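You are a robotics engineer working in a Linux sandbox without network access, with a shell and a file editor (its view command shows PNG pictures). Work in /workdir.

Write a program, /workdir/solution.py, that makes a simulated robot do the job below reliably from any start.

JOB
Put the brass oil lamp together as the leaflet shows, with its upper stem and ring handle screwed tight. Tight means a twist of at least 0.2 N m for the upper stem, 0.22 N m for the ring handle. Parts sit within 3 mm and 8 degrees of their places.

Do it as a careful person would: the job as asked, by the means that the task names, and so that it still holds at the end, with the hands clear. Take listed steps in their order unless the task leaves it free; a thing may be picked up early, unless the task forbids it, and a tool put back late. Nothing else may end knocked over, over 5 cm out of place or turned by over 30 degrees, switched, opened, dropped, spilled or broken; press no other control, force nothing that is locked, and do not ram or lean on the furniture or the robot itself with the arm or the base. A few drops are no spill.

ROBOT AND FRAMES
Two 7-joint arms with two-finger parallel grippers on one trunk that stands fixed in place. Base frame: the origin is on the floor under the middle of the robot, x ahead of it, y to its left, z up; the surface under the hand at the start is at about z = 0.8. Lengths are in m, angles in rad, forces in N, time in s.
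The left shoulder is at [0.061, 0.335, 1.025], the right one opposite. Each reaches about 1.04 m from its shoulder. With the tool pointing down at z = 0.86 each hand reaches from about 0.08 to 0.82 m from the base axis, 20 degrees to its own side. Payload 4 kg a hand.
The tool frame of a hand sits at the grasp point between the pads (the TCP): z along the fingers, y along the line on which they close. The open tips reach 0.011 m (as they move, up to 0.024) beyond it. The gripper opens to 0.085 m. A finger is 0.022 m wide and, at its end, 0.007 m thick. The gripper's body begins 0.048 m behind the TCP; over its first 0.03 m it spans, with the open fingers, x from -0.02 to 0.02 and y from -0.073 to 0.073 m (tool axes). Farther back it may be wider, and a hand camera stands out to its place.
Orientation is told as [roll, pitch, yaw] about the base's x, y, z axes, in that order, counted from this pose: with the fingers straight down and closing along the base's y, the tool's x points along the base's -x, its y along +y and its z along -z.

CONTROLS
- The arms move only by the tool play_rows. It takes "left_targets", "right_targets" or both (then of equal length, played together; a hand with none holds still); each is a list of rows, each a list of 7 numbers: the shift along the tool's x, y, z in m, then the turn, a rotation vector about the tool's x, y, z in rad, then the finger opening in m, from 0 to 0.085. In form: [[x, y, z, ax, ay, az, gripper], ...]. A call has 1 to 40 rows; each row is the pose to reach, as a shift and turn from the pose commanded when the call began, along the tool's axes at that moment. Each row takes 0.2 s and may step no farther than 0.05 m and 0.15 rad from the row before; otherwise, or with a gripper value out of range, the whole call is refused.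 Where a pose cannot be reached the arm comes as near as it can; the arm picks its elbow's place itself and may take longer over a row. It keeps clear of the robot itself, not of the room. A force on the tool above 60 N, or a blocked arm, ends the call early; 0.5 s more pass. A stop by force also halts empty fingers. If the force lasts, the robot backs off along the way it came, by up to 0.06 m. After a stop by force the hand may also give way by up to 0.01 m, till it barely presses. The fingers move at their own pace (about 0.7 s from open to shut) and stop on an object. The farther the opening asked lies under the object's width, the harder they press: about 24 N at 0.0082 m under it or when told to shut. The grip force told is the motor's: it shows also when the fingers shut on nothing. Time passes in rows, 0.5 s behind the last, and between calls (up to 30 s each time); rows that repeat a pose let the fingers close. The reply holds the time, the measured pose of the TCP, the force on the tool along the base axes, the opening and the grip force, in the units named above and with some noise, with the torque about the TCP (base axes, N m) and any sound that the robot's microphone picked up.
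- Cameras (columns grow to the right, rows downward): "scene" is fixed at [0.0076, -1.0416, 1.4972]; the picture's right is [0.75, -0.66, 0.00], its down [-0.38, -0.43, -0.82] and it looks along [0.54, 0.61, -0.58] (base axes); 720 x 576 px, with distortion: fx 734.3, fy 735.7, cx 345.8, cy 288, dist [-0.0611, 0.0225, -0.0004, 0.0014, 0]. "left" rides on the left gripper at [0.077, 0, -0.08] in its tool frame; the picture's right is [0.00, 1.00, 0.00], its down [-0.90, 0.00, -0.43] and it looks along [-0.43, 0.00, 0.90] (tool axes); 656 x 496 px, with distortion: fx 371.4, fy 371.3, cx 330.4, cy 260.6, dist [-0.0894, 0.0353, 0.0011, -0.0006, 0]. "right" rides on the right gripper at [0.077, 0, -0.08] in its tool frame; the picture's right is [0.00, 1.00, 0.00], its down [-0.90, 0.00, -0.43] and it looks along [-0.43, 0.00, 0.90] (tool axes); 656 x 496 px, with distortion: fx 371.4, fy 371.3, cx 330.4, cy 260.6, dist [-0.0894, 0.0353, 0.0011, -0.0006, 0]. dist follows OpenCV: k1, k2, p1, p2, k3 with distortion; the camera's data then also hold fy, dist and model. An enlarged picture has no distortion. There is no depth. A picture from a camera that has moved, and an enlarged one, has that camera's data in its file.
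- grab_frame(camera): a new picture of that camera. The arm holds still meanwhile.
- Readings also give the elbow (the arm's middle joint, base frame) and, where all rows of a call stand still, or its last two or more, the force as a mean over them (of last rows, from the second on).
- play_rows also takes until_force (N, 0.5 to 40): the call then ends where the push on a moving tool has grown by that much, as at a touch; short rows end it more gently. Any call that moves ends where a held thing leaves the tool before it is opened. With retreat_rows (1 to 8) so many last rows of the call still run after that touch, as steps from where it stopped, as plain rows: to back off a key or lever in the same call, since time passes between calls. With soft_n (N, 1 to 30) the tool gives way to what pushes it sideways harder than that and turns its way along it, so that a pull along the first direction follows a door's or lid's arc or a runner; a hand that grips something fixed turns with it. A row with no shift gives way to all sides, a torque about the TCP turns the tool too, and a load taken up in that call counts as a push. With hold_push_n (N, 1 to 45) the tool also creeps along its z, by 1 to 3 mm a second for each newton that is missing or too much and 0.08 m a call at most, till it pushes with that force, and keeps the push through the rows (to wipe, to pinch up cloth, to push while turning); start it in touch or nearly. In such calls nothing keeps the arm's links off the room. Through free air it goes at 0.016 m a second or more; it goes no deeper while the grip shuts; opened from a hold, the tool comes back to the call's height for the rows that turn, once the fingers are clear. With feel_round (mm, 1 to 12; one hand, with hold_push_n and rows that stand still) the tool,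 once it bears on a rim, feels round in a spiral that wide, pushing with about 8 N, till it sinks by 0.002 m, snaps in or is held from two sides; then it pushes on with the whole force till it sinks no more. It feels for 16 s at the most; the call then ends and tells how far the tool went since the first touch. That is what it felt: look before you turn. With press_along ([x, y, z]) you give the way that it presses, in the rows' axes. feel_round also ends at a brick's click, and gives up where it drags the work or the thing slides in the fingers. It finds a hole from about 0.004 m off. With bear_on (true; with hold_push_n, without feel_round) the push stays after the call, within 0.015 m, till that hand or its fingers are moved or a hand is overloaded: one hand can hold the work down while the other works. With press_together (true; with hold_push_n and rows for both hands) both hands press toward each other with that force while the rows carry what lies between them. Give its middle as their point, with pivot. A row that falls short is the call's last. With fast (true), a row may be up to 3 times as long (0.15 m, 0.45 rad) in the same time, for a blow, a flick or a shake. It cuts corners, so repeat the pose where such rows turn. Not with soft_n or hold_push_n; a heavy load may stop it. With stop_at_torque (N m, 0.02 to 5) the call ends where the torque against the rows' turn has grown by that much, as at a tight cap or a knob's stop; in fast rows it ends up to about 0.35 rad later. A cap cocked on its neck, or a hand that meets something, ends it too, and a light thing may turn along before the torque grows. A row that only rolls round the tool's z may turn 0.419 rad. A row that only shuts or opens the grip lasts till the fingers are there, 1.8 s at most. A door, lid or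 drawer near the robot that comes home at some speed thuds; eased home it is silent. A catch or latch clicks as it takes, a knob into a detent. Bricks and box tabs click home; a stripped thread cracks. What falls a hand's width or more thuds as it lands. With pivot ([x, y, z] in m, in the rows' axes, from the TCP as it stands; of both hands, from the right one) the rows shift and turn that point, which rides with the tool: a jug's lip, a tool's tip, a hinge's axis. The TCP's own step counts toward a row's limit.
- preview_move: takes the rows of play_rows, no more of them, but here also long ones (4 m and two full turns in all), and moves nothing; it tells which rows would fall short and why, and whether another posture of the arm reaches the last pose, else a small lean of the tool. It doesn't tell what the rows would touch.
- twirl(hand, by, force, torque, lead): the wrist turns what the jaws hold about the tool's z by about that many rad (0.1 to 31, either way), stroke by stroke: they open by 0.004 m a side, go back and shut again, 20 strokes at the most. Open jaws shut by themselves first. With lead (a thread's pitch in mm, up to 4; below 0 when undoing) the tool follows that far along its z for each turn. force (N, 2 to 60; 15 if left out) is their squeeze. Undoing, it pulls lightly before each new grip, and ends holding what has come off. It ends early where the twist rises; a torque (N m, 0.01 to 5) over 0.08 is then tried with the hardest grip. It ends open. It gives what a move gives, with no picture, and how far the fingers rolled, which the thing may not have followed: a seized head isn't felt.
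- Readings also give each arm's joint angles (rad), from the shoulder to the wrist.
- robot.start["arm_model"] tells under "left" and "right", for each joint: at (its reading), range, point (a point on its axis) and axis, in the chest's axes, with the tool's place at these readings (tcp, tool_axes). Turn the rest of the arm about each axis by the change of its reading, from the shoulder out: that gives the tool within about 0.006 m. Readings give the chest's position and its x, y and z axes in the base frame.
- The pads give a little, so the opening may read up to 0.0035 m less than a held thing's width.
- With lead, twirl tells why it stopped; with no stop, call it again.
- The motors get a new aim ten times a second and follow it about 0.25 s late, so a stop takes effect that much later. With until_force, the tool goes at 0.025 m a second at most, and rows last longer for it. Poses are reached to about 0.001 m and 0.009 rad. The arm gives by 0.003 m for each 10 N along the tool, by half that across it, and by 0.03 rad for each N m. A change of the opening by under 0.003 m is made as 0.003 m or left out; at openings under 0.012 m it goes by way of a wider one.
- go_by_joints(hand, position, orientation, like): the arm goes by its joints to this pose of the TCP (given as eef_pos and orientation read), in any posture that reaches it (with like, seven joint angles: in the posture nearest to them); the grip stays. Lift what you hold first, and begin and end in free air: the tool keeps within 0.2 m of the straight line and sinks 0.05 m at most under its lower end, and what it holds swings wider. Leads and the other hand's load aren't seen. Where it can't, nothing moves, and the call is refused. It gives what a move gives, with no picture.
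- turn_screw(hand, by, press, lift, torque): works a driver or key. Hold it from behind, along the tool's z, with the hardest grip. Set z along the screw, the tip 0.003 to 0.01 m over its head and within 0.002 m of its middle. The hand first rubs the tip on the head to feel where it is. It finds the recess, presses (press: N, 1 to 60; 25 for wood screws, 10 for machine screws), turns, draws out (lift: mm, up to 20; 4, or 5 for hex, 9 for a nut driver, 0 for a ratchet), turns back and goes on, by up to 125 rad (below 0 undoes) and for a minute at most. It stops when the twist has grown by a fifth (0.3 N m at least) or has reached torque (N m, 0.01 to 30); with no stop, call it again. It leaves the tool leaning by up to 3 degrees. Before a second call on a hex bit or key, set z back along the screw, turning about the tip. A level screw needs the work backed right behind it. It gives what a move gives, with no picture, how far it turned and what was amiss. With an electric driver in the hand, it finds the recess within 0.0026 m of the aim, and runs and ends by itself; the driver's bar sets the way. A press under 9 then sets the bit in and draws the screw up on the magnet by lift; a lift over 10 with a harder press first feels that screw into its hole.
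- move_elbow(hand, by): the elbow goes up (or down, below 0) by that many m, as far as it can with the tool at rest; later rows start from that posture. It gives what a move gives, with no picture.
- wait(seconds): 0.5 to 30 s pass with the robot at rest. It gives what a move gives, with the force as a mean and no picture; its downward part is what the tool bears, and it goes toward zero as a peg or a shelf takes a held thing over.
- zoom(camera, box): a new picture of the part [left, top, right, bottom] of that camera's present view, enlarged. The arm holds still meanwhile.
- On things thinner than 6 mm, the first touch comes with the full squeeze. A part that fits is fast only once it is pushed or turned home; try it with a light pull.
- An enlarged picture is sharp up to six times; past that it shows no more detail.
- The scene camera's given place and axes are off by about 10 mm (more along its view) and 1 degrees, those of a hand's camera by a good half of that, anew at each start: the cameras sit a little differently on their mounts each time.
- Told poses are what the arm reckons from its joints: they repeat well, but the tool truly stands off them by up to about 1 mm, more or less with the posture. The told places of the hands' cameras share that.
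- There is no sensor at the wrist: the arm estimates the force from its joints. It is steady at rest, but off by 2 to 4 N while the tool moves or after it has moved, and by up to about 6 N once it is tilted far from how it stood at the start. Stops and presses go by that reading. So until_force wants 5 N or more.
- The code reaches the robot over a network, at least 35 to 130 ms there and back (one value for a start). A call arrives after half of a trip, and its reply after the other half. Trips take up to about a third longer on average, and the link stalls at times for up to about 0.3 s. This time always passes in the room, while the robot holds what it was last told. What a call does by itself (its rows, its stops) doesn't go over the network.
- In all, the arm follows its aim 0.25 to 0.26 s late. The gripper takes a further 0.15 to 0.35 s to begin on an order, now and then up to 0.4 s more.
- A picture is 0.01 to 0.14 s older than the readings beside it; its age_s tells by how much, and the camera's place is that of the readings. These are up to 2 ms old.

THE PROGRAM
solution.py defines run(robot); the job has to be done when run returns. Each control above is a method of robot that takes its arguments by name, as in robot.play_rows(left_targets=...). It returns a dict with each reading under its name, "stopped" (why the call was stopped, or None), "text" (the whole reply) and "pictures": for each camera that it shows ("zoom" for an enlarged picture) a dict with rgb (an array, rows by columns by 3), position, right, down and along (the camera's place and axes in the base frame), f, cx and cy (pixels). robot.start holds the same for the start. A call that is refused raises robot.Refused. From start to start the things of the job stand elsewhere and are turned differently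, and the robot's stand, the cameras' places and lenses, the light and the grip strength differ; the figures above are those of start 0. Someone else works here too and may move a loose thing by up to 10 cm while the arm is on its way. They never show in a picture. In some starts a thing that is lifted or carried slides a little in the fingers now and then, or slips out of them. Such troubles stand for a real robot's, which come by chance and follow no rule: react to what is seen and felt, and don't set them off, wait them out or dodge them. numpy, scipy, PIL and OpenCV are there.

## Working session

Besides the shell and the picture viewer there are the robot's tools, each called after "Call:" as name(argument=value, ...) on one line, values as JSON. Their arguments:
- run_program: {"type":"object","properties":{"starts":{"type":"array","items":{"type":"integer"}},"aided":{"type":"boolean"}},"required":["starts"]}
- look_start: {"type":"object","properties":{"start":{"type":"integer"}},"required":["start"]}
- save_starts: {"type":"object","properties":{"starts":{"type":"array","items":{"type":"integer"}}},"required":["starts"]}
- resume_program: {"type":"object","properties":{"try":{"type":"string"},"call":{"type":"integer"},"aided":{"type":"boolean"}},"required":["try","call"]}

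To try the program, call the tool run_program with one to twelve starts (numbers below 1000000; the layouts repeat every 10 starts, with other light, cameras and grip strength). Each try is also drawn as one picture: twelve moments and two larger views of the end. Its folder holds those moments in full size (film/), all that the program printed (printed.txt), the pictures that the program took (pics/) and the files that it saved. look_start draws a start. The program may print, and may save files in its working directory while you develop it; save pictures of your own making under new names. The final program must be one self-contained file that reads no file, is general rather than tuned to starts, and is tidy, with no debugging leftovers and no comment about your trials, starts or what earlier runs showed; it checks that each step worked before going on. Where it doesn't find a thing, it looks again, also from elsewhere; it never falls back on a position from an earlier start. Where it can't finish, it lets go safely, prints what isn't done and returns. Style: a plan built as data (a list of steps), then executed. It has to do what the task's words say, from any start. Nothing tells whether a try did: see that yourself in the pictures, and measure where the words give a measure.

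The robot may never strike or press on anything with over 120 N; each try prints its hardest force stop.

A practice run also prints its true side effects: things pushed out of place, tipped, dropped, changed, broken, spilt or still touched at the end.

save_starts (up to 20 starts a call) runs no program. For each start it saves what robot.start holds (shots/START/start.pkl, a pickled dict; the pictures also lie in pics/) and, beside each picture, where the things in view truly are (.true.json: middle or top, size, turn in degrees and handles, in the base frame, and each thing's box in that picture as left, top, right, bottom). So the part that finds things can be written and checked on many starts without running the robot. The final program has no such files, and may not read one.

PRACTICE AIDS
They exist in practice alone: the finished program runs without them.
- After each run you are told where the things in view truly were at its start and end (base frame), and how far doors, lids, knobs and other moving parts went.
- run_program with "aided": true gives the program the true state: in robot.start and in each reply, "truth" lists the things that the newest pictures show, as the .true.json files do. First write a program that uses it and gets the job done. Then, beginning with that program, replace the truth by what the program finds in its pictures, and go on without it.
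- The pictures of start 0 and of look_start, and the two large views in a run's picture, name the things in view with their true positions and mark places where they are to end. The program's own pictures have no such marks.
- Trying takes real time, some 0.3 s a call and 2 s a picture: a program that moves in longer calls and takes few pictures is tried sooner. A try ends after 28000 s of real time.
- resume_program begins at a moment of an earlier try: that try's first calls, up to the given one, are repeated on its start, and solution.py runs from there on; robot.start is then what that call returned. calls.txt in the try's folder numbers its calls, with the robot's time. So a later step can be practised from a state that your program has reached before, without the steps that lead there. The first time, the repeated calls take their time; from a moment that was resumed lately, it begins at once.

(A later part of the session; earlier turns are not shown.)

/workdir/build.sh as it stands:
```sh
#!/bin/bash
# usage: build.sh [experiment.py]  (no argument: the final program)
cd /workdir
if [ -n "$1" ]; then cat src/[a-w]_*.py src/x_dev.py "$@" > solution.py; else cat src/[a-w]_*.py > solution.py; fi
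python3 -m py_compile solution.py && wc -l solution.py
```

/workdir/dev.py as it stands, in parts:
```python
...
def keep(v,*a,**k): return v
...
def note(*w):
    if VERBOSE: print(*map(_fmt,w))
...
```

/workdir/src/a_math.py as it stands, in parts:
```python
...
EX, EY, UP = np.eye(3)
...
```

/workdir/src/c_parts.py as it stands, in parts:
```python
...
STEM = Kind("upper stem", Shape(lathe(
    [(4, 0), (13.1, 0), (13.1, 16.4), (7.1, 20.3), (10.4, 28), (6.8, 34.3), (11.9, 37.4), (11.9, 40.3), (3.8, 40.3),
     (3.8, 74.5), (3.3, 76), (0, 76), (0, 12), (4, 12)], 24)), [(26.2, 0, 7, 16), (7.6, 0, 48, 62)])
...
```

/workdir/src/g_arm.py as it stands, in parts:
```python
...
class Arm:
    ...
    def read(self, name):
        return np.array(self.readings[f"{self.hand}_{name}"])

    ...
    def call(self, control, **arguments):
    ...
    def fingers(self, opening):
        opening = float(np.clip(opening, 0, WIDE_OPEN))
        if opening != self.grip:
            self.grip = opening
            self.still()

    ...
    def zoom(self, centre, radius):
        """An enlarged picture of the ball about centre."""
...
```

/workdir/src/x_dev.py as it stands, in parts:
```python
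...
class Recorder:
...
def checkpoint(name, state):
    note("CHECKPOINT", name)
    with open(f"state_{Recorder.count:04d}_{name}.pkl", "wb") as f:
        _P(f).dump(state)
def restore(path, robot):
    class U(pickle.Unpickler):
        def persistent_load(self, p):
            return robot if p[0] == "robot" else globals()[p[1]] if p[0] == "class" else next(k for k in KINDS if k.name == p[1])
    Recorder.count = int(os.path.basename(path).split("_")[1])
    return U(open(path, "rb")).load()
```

View /workdir/tmp/o.png

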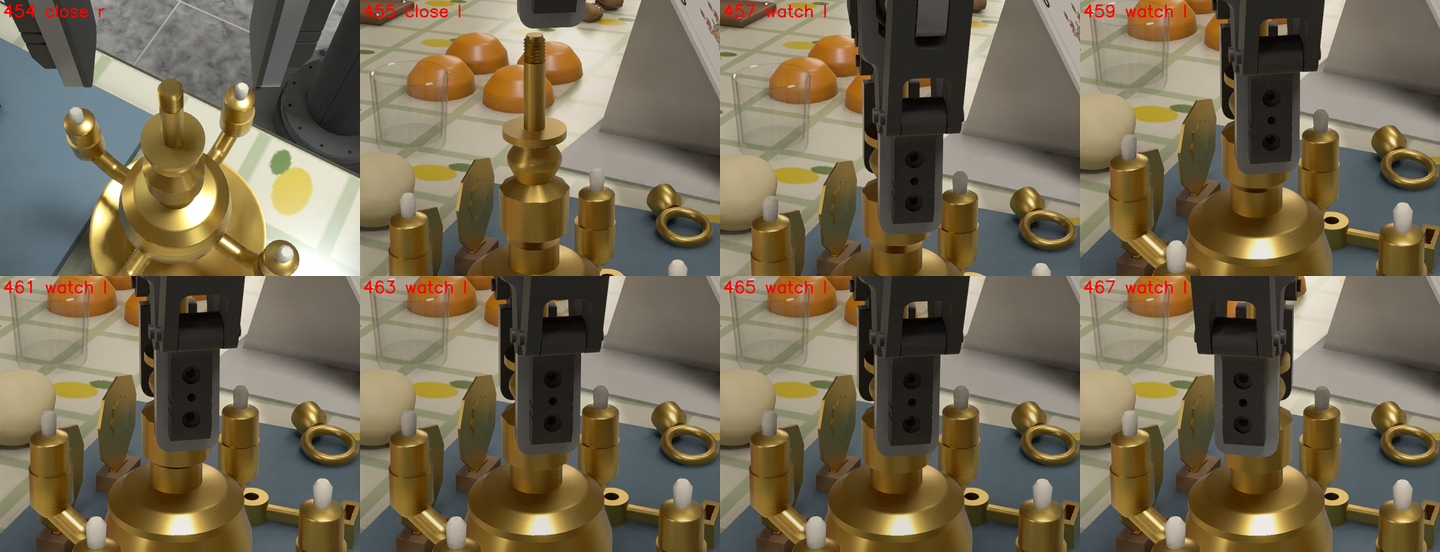

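```bash
cd /workdir
cat > tmp/e7.py <<'E'
def run(robot):
    robot = Recorder(robot)
    bench, arms = restore("/workdir/runs/018_start34/state_0457_around.pkl", robot)
    stem = next(t for t in bench.things if t.kind is STEM)
    arm = arms["right"]
    def roll(by, step=0.4, lead=0.0, **o):
        n = int(np.ceil(abs(by) / step))
        rows = [[0, 0, lead * by * k / n / 6.283, 0, 0, by * k / n, arm.grip] for k in range(1, n + 1)]
        return arm.call("play_rows", right_targets=rows, **o)["stopped"]
    roll(-2.6 - arm.q[6]); note("q7", arm.q[6])
    if arm.q[6] > 0: roll(5.2)
    for _ in range(4):
        arm.fingers(0)
        q = arm.q[6]
        try:
            s = roll(5.0, 0.4, 0.002, stop_at_torque=0.12)
        except Trouble:
            s = roll(5.0, 0.14, 0.002, stop_at_torque=0.12)
        note("rolled", arm.q[6] - q)
        keep(arm.other.zoom(stem.middle - 0.025 * UP, 0.05), "watch")
        if s: break
        arm.fingers(0.04)
        roll(-5.0)
    checkpoint("snug", (bench, arms))
    arm.call("wait", seconds=0.5)
    for _ in range(14):
        roll(0.03); note("q7", arm.q[6] * 57.3)
        if arm.read("moment")[2] > 0.5 or arm.read("moment")[2] < -0.5: break
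    arm.call("wait", seconds=0.5)
    arm.fingers(0.04)
    arm.call("wait", seconds=0.5)
    for _ in range(3): roll(0.03)
    for _ in range(3): roll(-0.03)
E
./build.sh tmp/e7.py
```

```text
2033 solution.py
```

Call:
resume_program(try="018_start34", call=457)

```text
start 34: the program ran to its end; ended at 731 s after 34 calls; force stops 0; side effects: none; picture: runs/019_start34/film.png
truly, at the start (base frame, m): lamp foot middle [0.699, -0.064, 0.886], turned -92.0 degrees; baluster middle [0.544, 0.227, 0.833], turned -55.0 degrees; drip pan middle [0.725, 0.24, 0.822], turned -90.0 degrees; brass bead middle [0.554, 0.136, 0.823], turned -3.0 degrees; oil font middle [0.71, 0.11, 0.834], turned -45.0 degrees; wick holder middle [0.57, 0.27, 0.822], turned -90.0 degrees; wick holder middle [0.564, 0.31, 0.818], turned -158.0 degrees; wick holder middle [0.62, 0.27, 0.822], turned -90.0 degrees; wick holder middle [0.62, 0.22, 0.822], turned -90.0 degrees; font lid middle [0.585, -0.205, 0.824], turned -90.0 degrees; shade bar middle [0.659, -0.288, 0.822], turned -178.0 degrees; fluted collar middle [0.578, -0.378, 0.82], turned -52.0 degrees; lamp shade middle [0.75, -0.22, 0.85], turned 0.0 degrees; lamp shade middle [0.75, -0.295, 0.85], turned 0.0 degrees; upper stem middle [0.785, -0.186, 0.826], turned -169.0 degrees; ring handle middle [0.639, -0.388, 0.822], turned -136.0 degrees
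truly, at the end (base frame, m): lamp foot middle [0.627, -0.09, 0.886], turned -90.0 degrees; baluster middle [0.628, -0.089, 0.847], turned 160.0 degrees; drip pan middle [0.628, -0.09, 0.874], turned 175.0 degrees; brass bead middle [0.627, -0.09, 0.891], turned 9.0 degrees; oil font middle [0.628, -0.09, 0.92], turned -6.0 degrees; wick holder middle [0.686, -0.096, 0.946], turned -80.0 degrees; wick holder middle [0.57, -0.085, 0.946], turned -38.0 degrees; wick holder middle [0.633, -0.033, 0.946], turned -128.0 degrees; wick holder middle [0.622, -0.148, 0.946], turned -117.0 degrees; font lid middle [0.628, -0.09, 0.95], turned -80.0 degrees; shade bar middle [0.659, -0.288, 0.822], turned -178.0 degrees; fluted collar middle [0.578, -0.378, 0.82], turned -52.0 degrees; lamp shade middle [0.75, -0.22, 0.85], turned 0.0 degrees; lamp shade middle [0.75, -0.295, 0.85], turned 0.0 degrees; upper stem middle [0.627, -0.09, 1.002], turned -52.0 degrees; ring handle middle [0.639, -0.388, 0.822], turned -136.0 degrees
```

```bash
cd /workdir && ls && wc -l src/*.py && cat build.sh
```

```text
__pycache__
build.sh
dev.py
lg.py
mont.py
pics
runs
shots
solution.py
src
start0
tmp
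truths.py
   92 src/a_math.py
   78 src/b_shapes.py
  166 src/c_parts.py
   62 src/d_view.py
  141 src/e_fit.py
   89 src/f_chain.py
  121 src/g_arm.py
  185 src/h_bench.py
  209 src/i_survey.py
  232 src/j_find.py
  159 src/k_grasp.py
   69 src/l_moves.py
  100 src/m_look.py
   82 src/n_handle.py
   58 src/o_place.py
   94 src/p_steps.py
   63 src/x_dev.py
 2000 total
#!/bin/bash
# usage: build.sh [experiment.py]  (no argument: the final program)
cd /workdir
if [ -n "$1" ]; then cat src/[a-w]_*.py src/x_dev.py "$@" > solution.py; else cat src/[a-w]_*.py > solution.py; fi
python3 -m py_compile solution.py && wc -l solution.py
```

```bash
cd /workdir && cat tmp/e7.py && ls runs/019_start34 && cat runs/019_start34/printed.txt | head -80 && grep -E '^#|TEXT|^R' runs/019_start34/log.txt | cut -c1-260 | head -80
```

```text
def run(robot):
    robot = Recorder(robot)
    bench, arms = restore("/workdir/runs/018_start34/state_0457_around.pkl", robot)
    stem = next(t for t in bench.things if t.kind is STEM)
    arm = arms["right"]
    def roll(by, step=0.4, lead=0.0, **o):
        n = int(np.ceil(abs(by) / step))
        rows = [[0, 0, lead * by * k / n / 6.283, 0, 0, by * k / n, arm.grip] for k in range(1, n + 1)]
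        return arm.call("play_rows", right_targets=rows, **o)["stopped"]
    roll(-2.6 - arm.q[6]); note("q7", arm.q[6])
    if arm.q[6] > 0: roll(5.2)
    for _ in range(4):
        arm.fingers(0)
        q = arm.q[6]
        try:
            s = roll(5.0, 0.4, 0.002, stop_at_torque=0.12)
        except Trouble:
            s = roll(5.0, 0.14, 0.002, stop_at_torque=0.12)
        note("rolled", arm.q[6] - q)
        keep(arm.other.zoom(stem.middle - 0.025 * UP, 0.05), "watch")
        if s: break
        arm.fingers(0.04)
        roll(-5.0)
    checkpoint("snug", (bench, arms))
    arm.call("wait", seconds=0.5)
    for _ in range(14):
        roll(0.03); note("q7", arm.q[6] * 57.3)
        if arm.read("moment")[2] > 0.5 or arm.read("moment")[2] < -0.5: break
    arm.call("wait", seconds=0.5)
    arm.fingers(0.04)
    arm.call("wait", seconds=0.5)
    for _ in range(3): roll(0.03)
    for _ in range(3): roll(-0.03)
calls.txt
film
film.png
log.txt
pics
printed.txt
solution.py
state_0467_snug.pkl
views.pkl
# 458 cpu1 q7 2.42
    TEXT right hand out of reach, approached as far as the arm can: row 4 (row 4: joint 6, 7 at its end (1 is at the shoulder); short by 0.002 m and 0.419 rad)
# 461 cpu1 rolled -0.85
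# 466 cpu1 rolled -2.22
# 467 cpu1 CHECKPOINT snug
# 469 cpu1 q7 -64.52
# 470 cpu1 q7 -66.18
# 471 cpu1 q7 -67.90
# 472 cpu1 q7 -69.39
# 473 cpu1 q7 -71.11
# 474 cpu1 q7 -72.71
# 475 cpu1 q7 -74.43
# 476 cpu1 q7 -75.69
# 477 cpu1 q7 -77.70
# 478 cpu1 q7 -79.02
# 479 cpu1 q7 -80.91
# 480 cpu1 q7 -82.11
# 481 cpu1 q7 -83.83
# 482 cpu1 q7 -85.43
```

```bash
cd /workdir && cut -c1-330 runs/019_start34/log.txt | head -120
```

```text
458 t687 play_rows r n7 [   0.      0.     -0.      0.      0.   -149.09   44.  ]  -> [626.6 -91.9 999.8] F [ 0.1  0.  -0.3] M [ 0.02 -0.14 -0.04] gap 43.9/0 
# 458 cpu1 q7 2.42
459 t693 play_rows r n13 [  0.     0.     0.     0.     0.   297.96  44.  ]  -> [626.  -91.2 999.3] F [ 0.6 -1.7  0.7] M [ 0.26 -0.06  0.03] gap 43.9/0 
460 t694 play_rows r n1 [0. 0. 0. 0. 0. 0. 0.]  -> [625.9 -91.1 999.2] F [ 0.2 -1.6  0.2] M [ 0.27 -0.09  0.03] gap 26.5/23 
461 t700 play_rows r n13 [  0.     0.     1.59   0.     0.   286.5    0.  ] {'stop_at_torque': 0.12} -> [625.5 -89.7 999.5] F [1.2 4.6 0.8] M [ 0.19 -0.01  0.04] gap 26.5/23 
    TEXT right hand out of reach, approached as far as the arm can: row 4 (row 4: joint 6, 7 at its end (1 is at the shoulder); short by 0.002 m and 0.419 rad)
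# 461 cpu1 rolled -0.85
462 zoom l {'box': [262, 133, 393, 232]}
463 t702 play_rows r n1 [ 0.  0.  0.  0.  0.  0. 40.]  -> [625.5 -89.6 999.6] F [ 0.1  0.7 -0.6] M [-0.03 -0.07 -0.02] gap 40.9/0 
464 t707 play_rows r n13 [   0.     0.    -0.     0.     0.  -286.5   40. ]  -> [624.9 -92.1 999.1] F [-0.6 -0.1  0.1] M [ 0.18 -0.37  0.02] gap 40.9/0 
465 t708 play_rows r n1 [0. 0. 0. 0. 0. 0. 0.]  -> [627.1 -91.7 999.2] F [5.4 1.9 1. ] M [ 0.06 -0.2  -0.01] gap 25.9/23 
466 t712 play_rows r n13 [  0.     0.     1.59   0.     0.   286.5    0.  ] {'stop_at_torque': 0.12} -> [625.2 -88.3 998.5] F [0.  1.8 0.1] M [ 0.03 -0.39  0.1 ] gap 25.6/23 stopped in row 8 (right hand): the torque grew by the amount asked; the commanded pose is now the measured one
# 466 cpu1 rolled -2.22
467 zoom l {'box': [262, 133, 393, 232]}
# 467 cpu1 CHECKPOINT snug
468 t713 wait r {'seconds': 0.5} -> [625.2 -88.3 998.5] F [-0.4  1.5  0. ] M [ 0.01 -0.39  0.1 ] gap 25.6/23 
469 t714 play_rows r n1 [0.   0.   0.   0.   0.   1.72 0.  ]  -> [625.3 -88.3 998.5] F [-0.7 -0.6  0.3] M [ 0.22 -0.41  0.13] gap 25.6/23 
# 469 cpu1 q7 -64.52
470 t714 play_rows r n1 [0.   0.   0.   0.   0.   1.72 0.  ]  -> [625.3 -88.2 998.5] F [ 0.  -0.6  1.3] M [ 0.26 -0.27  0.1 ] gap 25.6/23 
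# 470 cpu1 q7 -66.18
471 t715 play_rows r n1 [0.   0.   0.   0.   0.   1.72 0.  ]  -> [625.4 -88.2 998.5] F [-0.1 -0.8  0.8] M [ 0.24 -0.29  0.11] gap 25.6/23 
# 471 cpu1 q7 -67.90
472 t716 play_rows r n1 [0.   0.   0.   0.   0.   1.72 0.  ]  -> [625.4 -88.2 998.5] F [ 0.9 -0.3 -0.3] M [ 0.19 -0.15  0.13] gap 25.6/22 
# 472 cpu1 q7 -69.39
473 t717 play_rows r n1 [0.   0.   0.   0.   0.   1.72 0.  ]  -> [625.4 -88.1 998.5] F [3.3 2.7 0.2] M [-0.03 -0.12  0.1 ] gap 25.6/22 
# 473 cpu1 q7 -71.11
474 t718 play_rows r n1 [0.   0.   0.   0.   0.   1.72 0.  ]  -> [625.4 -88.1 998.5] F [ 1.7  2.7 -1. ] M [-0.03 -0.38  0.07] gap 25.6/23 
# 474 cpu1 q7 -72.71
475 t718 play_rows r n1 [0.   0.   0.   0.   0.   1.72 0.  ]  -> [625.5 -88.1 998.5] F [ 2.9  1.8 -0.9] M [ 0.07 -0.18  0.08] gap 25.6/23 
# 475 cpu1 q7 -74.43
476 t719 play_rows r n1 [0.   0.   0.   0.   0.   1.72 0.  ]  -> [625.5 -88.1 998.5] F [2.6 2.7 1.2] M [-0.02 -0.23  0.06] gap 25.6/22 
# 476 cpu1 q7 -75.69
477 t720 play_rows r n1 [0.   0.   0.   0.   0.   1.72 0.  ]  -> [625.6 -88.  998.5] F [2.9 0.5 0.6] M [ 0.37 -0.16  0.11] gap 25.6/22 
# 477 cpu1 q7 -77.70
478 t720 play_rows r n1 [0.   0.   0.   0.   0.   1.72 0.  ]  -> [625.6 -88.  998.5] F [1.9 1.9 0.7] M [ 0.26 -0.34  0.09] gap 25.6/23 
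# 478 cpu1 q7 -79.02
479 t721 play_rows r n1 [0.   0.   0.   0.   0.   1.72 0.  ]  -> [625.7 -88.  998.5] F [ 1.9  2.9 -0.5] M [ 0.08 -0.32  0.06] gap 25.6/23 
# 479 cpu1 q7 -80.91
480 t722 play_rows r n1 [0.   0.   0.   0.   0.   1.72 0.  ]  -> [626.  -88.3 998.3] F [1.8 1.9 0.9] M [ 0.23 -0.34  0.07] gap 25.6/23 
# 480 cpu1 q7 -82.11
481 t723 play_rows r n1 [0.   0.   0.   0.   0.   1.72 0.  ]  -> [626.  -88.2 998.3] F [ 1.   1.  -0.2] M [ 0.33 -0.42  0.01] gap 25.6/22 
# 481 cpu1 q7 -83.83
482 t723 play_rows r n1 [0.   0.   0.   0.   0.   1.72 0.  ]  -> [626.1 -88.2 998.3] F [2.7 2.7 1. ] M [ 0.1  -0.21 -0.04] gap 25.6/23 
# 482 cpu1 q7 -85.43
483 t724 wait r {'seconds': 0.5} -> [626.  -88.2 998.3] F [2.6 2.5 0.9] M [ 0.13 -0.22 -0.04] gap 25.6/23 
484 t726 play_rows r n1 [ 0.  0.  0.  0.  0.  0. 40.]  -> [625.1 -88.6 998.3] F [ 0.5 -0.5 -0.3] M [ 0.31 -0.09 -0.08] gap 39.6/0 
485 t727 wait r {'seconds': 0.5} -> [625.1 -88.6 998.2] F [ 0.5 -0.3 -0.4] M [ 0.29 -0.09 -0.07] gap 39.6/0 
486 t728 play_rows r n1 [ 0.    0.    0.    0.    0.    1.72 40.  ]  -> [625.1 -88.6 998.3] F [-0.5  0.6  0.1] M [ 0.14 -0.17 -0.08] gap 39.6/0 
487 t728 play_rows r n1 [ 0.    0.    0.    0.    0.    1.72 40.  ]  -> [625.1 -88.6 998.2] F [ 1.8  0.4 -0.1] M [ 0.24  0.19 -0.06] gap 39.6/0 
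488 t729 play_rows r n1 [ 0.    0.    0.    0.    0.    1.72 40.  ]  -> [625.2 -88.7 998.2] F [-0.1 -0.3  0.2] M [ 0.2  -0.05 -0.06] gap 39.6/0 
489 t730 play_rows r n1 [ 0.    0.   -0.    0.    0.   -1.72 40.  ]  -> [625.3 -88.9 998. ] F [ 0.3  0.9 -0.3] M [ 0.06  0.02 -0.03] gap 39.6/0 
490 t731 play_rows r n1 [ 0.    0.   -0.    0.    0.   -1.72 40.  ]  -> [625.3 -88.9 998.2] F [ 0.  -0.9  0.8] M [ 0.28 -0.05 -0.01] gap 39.6/0 
491 t731 play_rows r n1 [ 0.    0.   -0.    0.    0.   -1.72 40.  ]  -> [625.4 -88.8 998.3] F [-1.   0.  -0.5] M [ 0.18 -0.19  0.02] gap 39.6/0 
```

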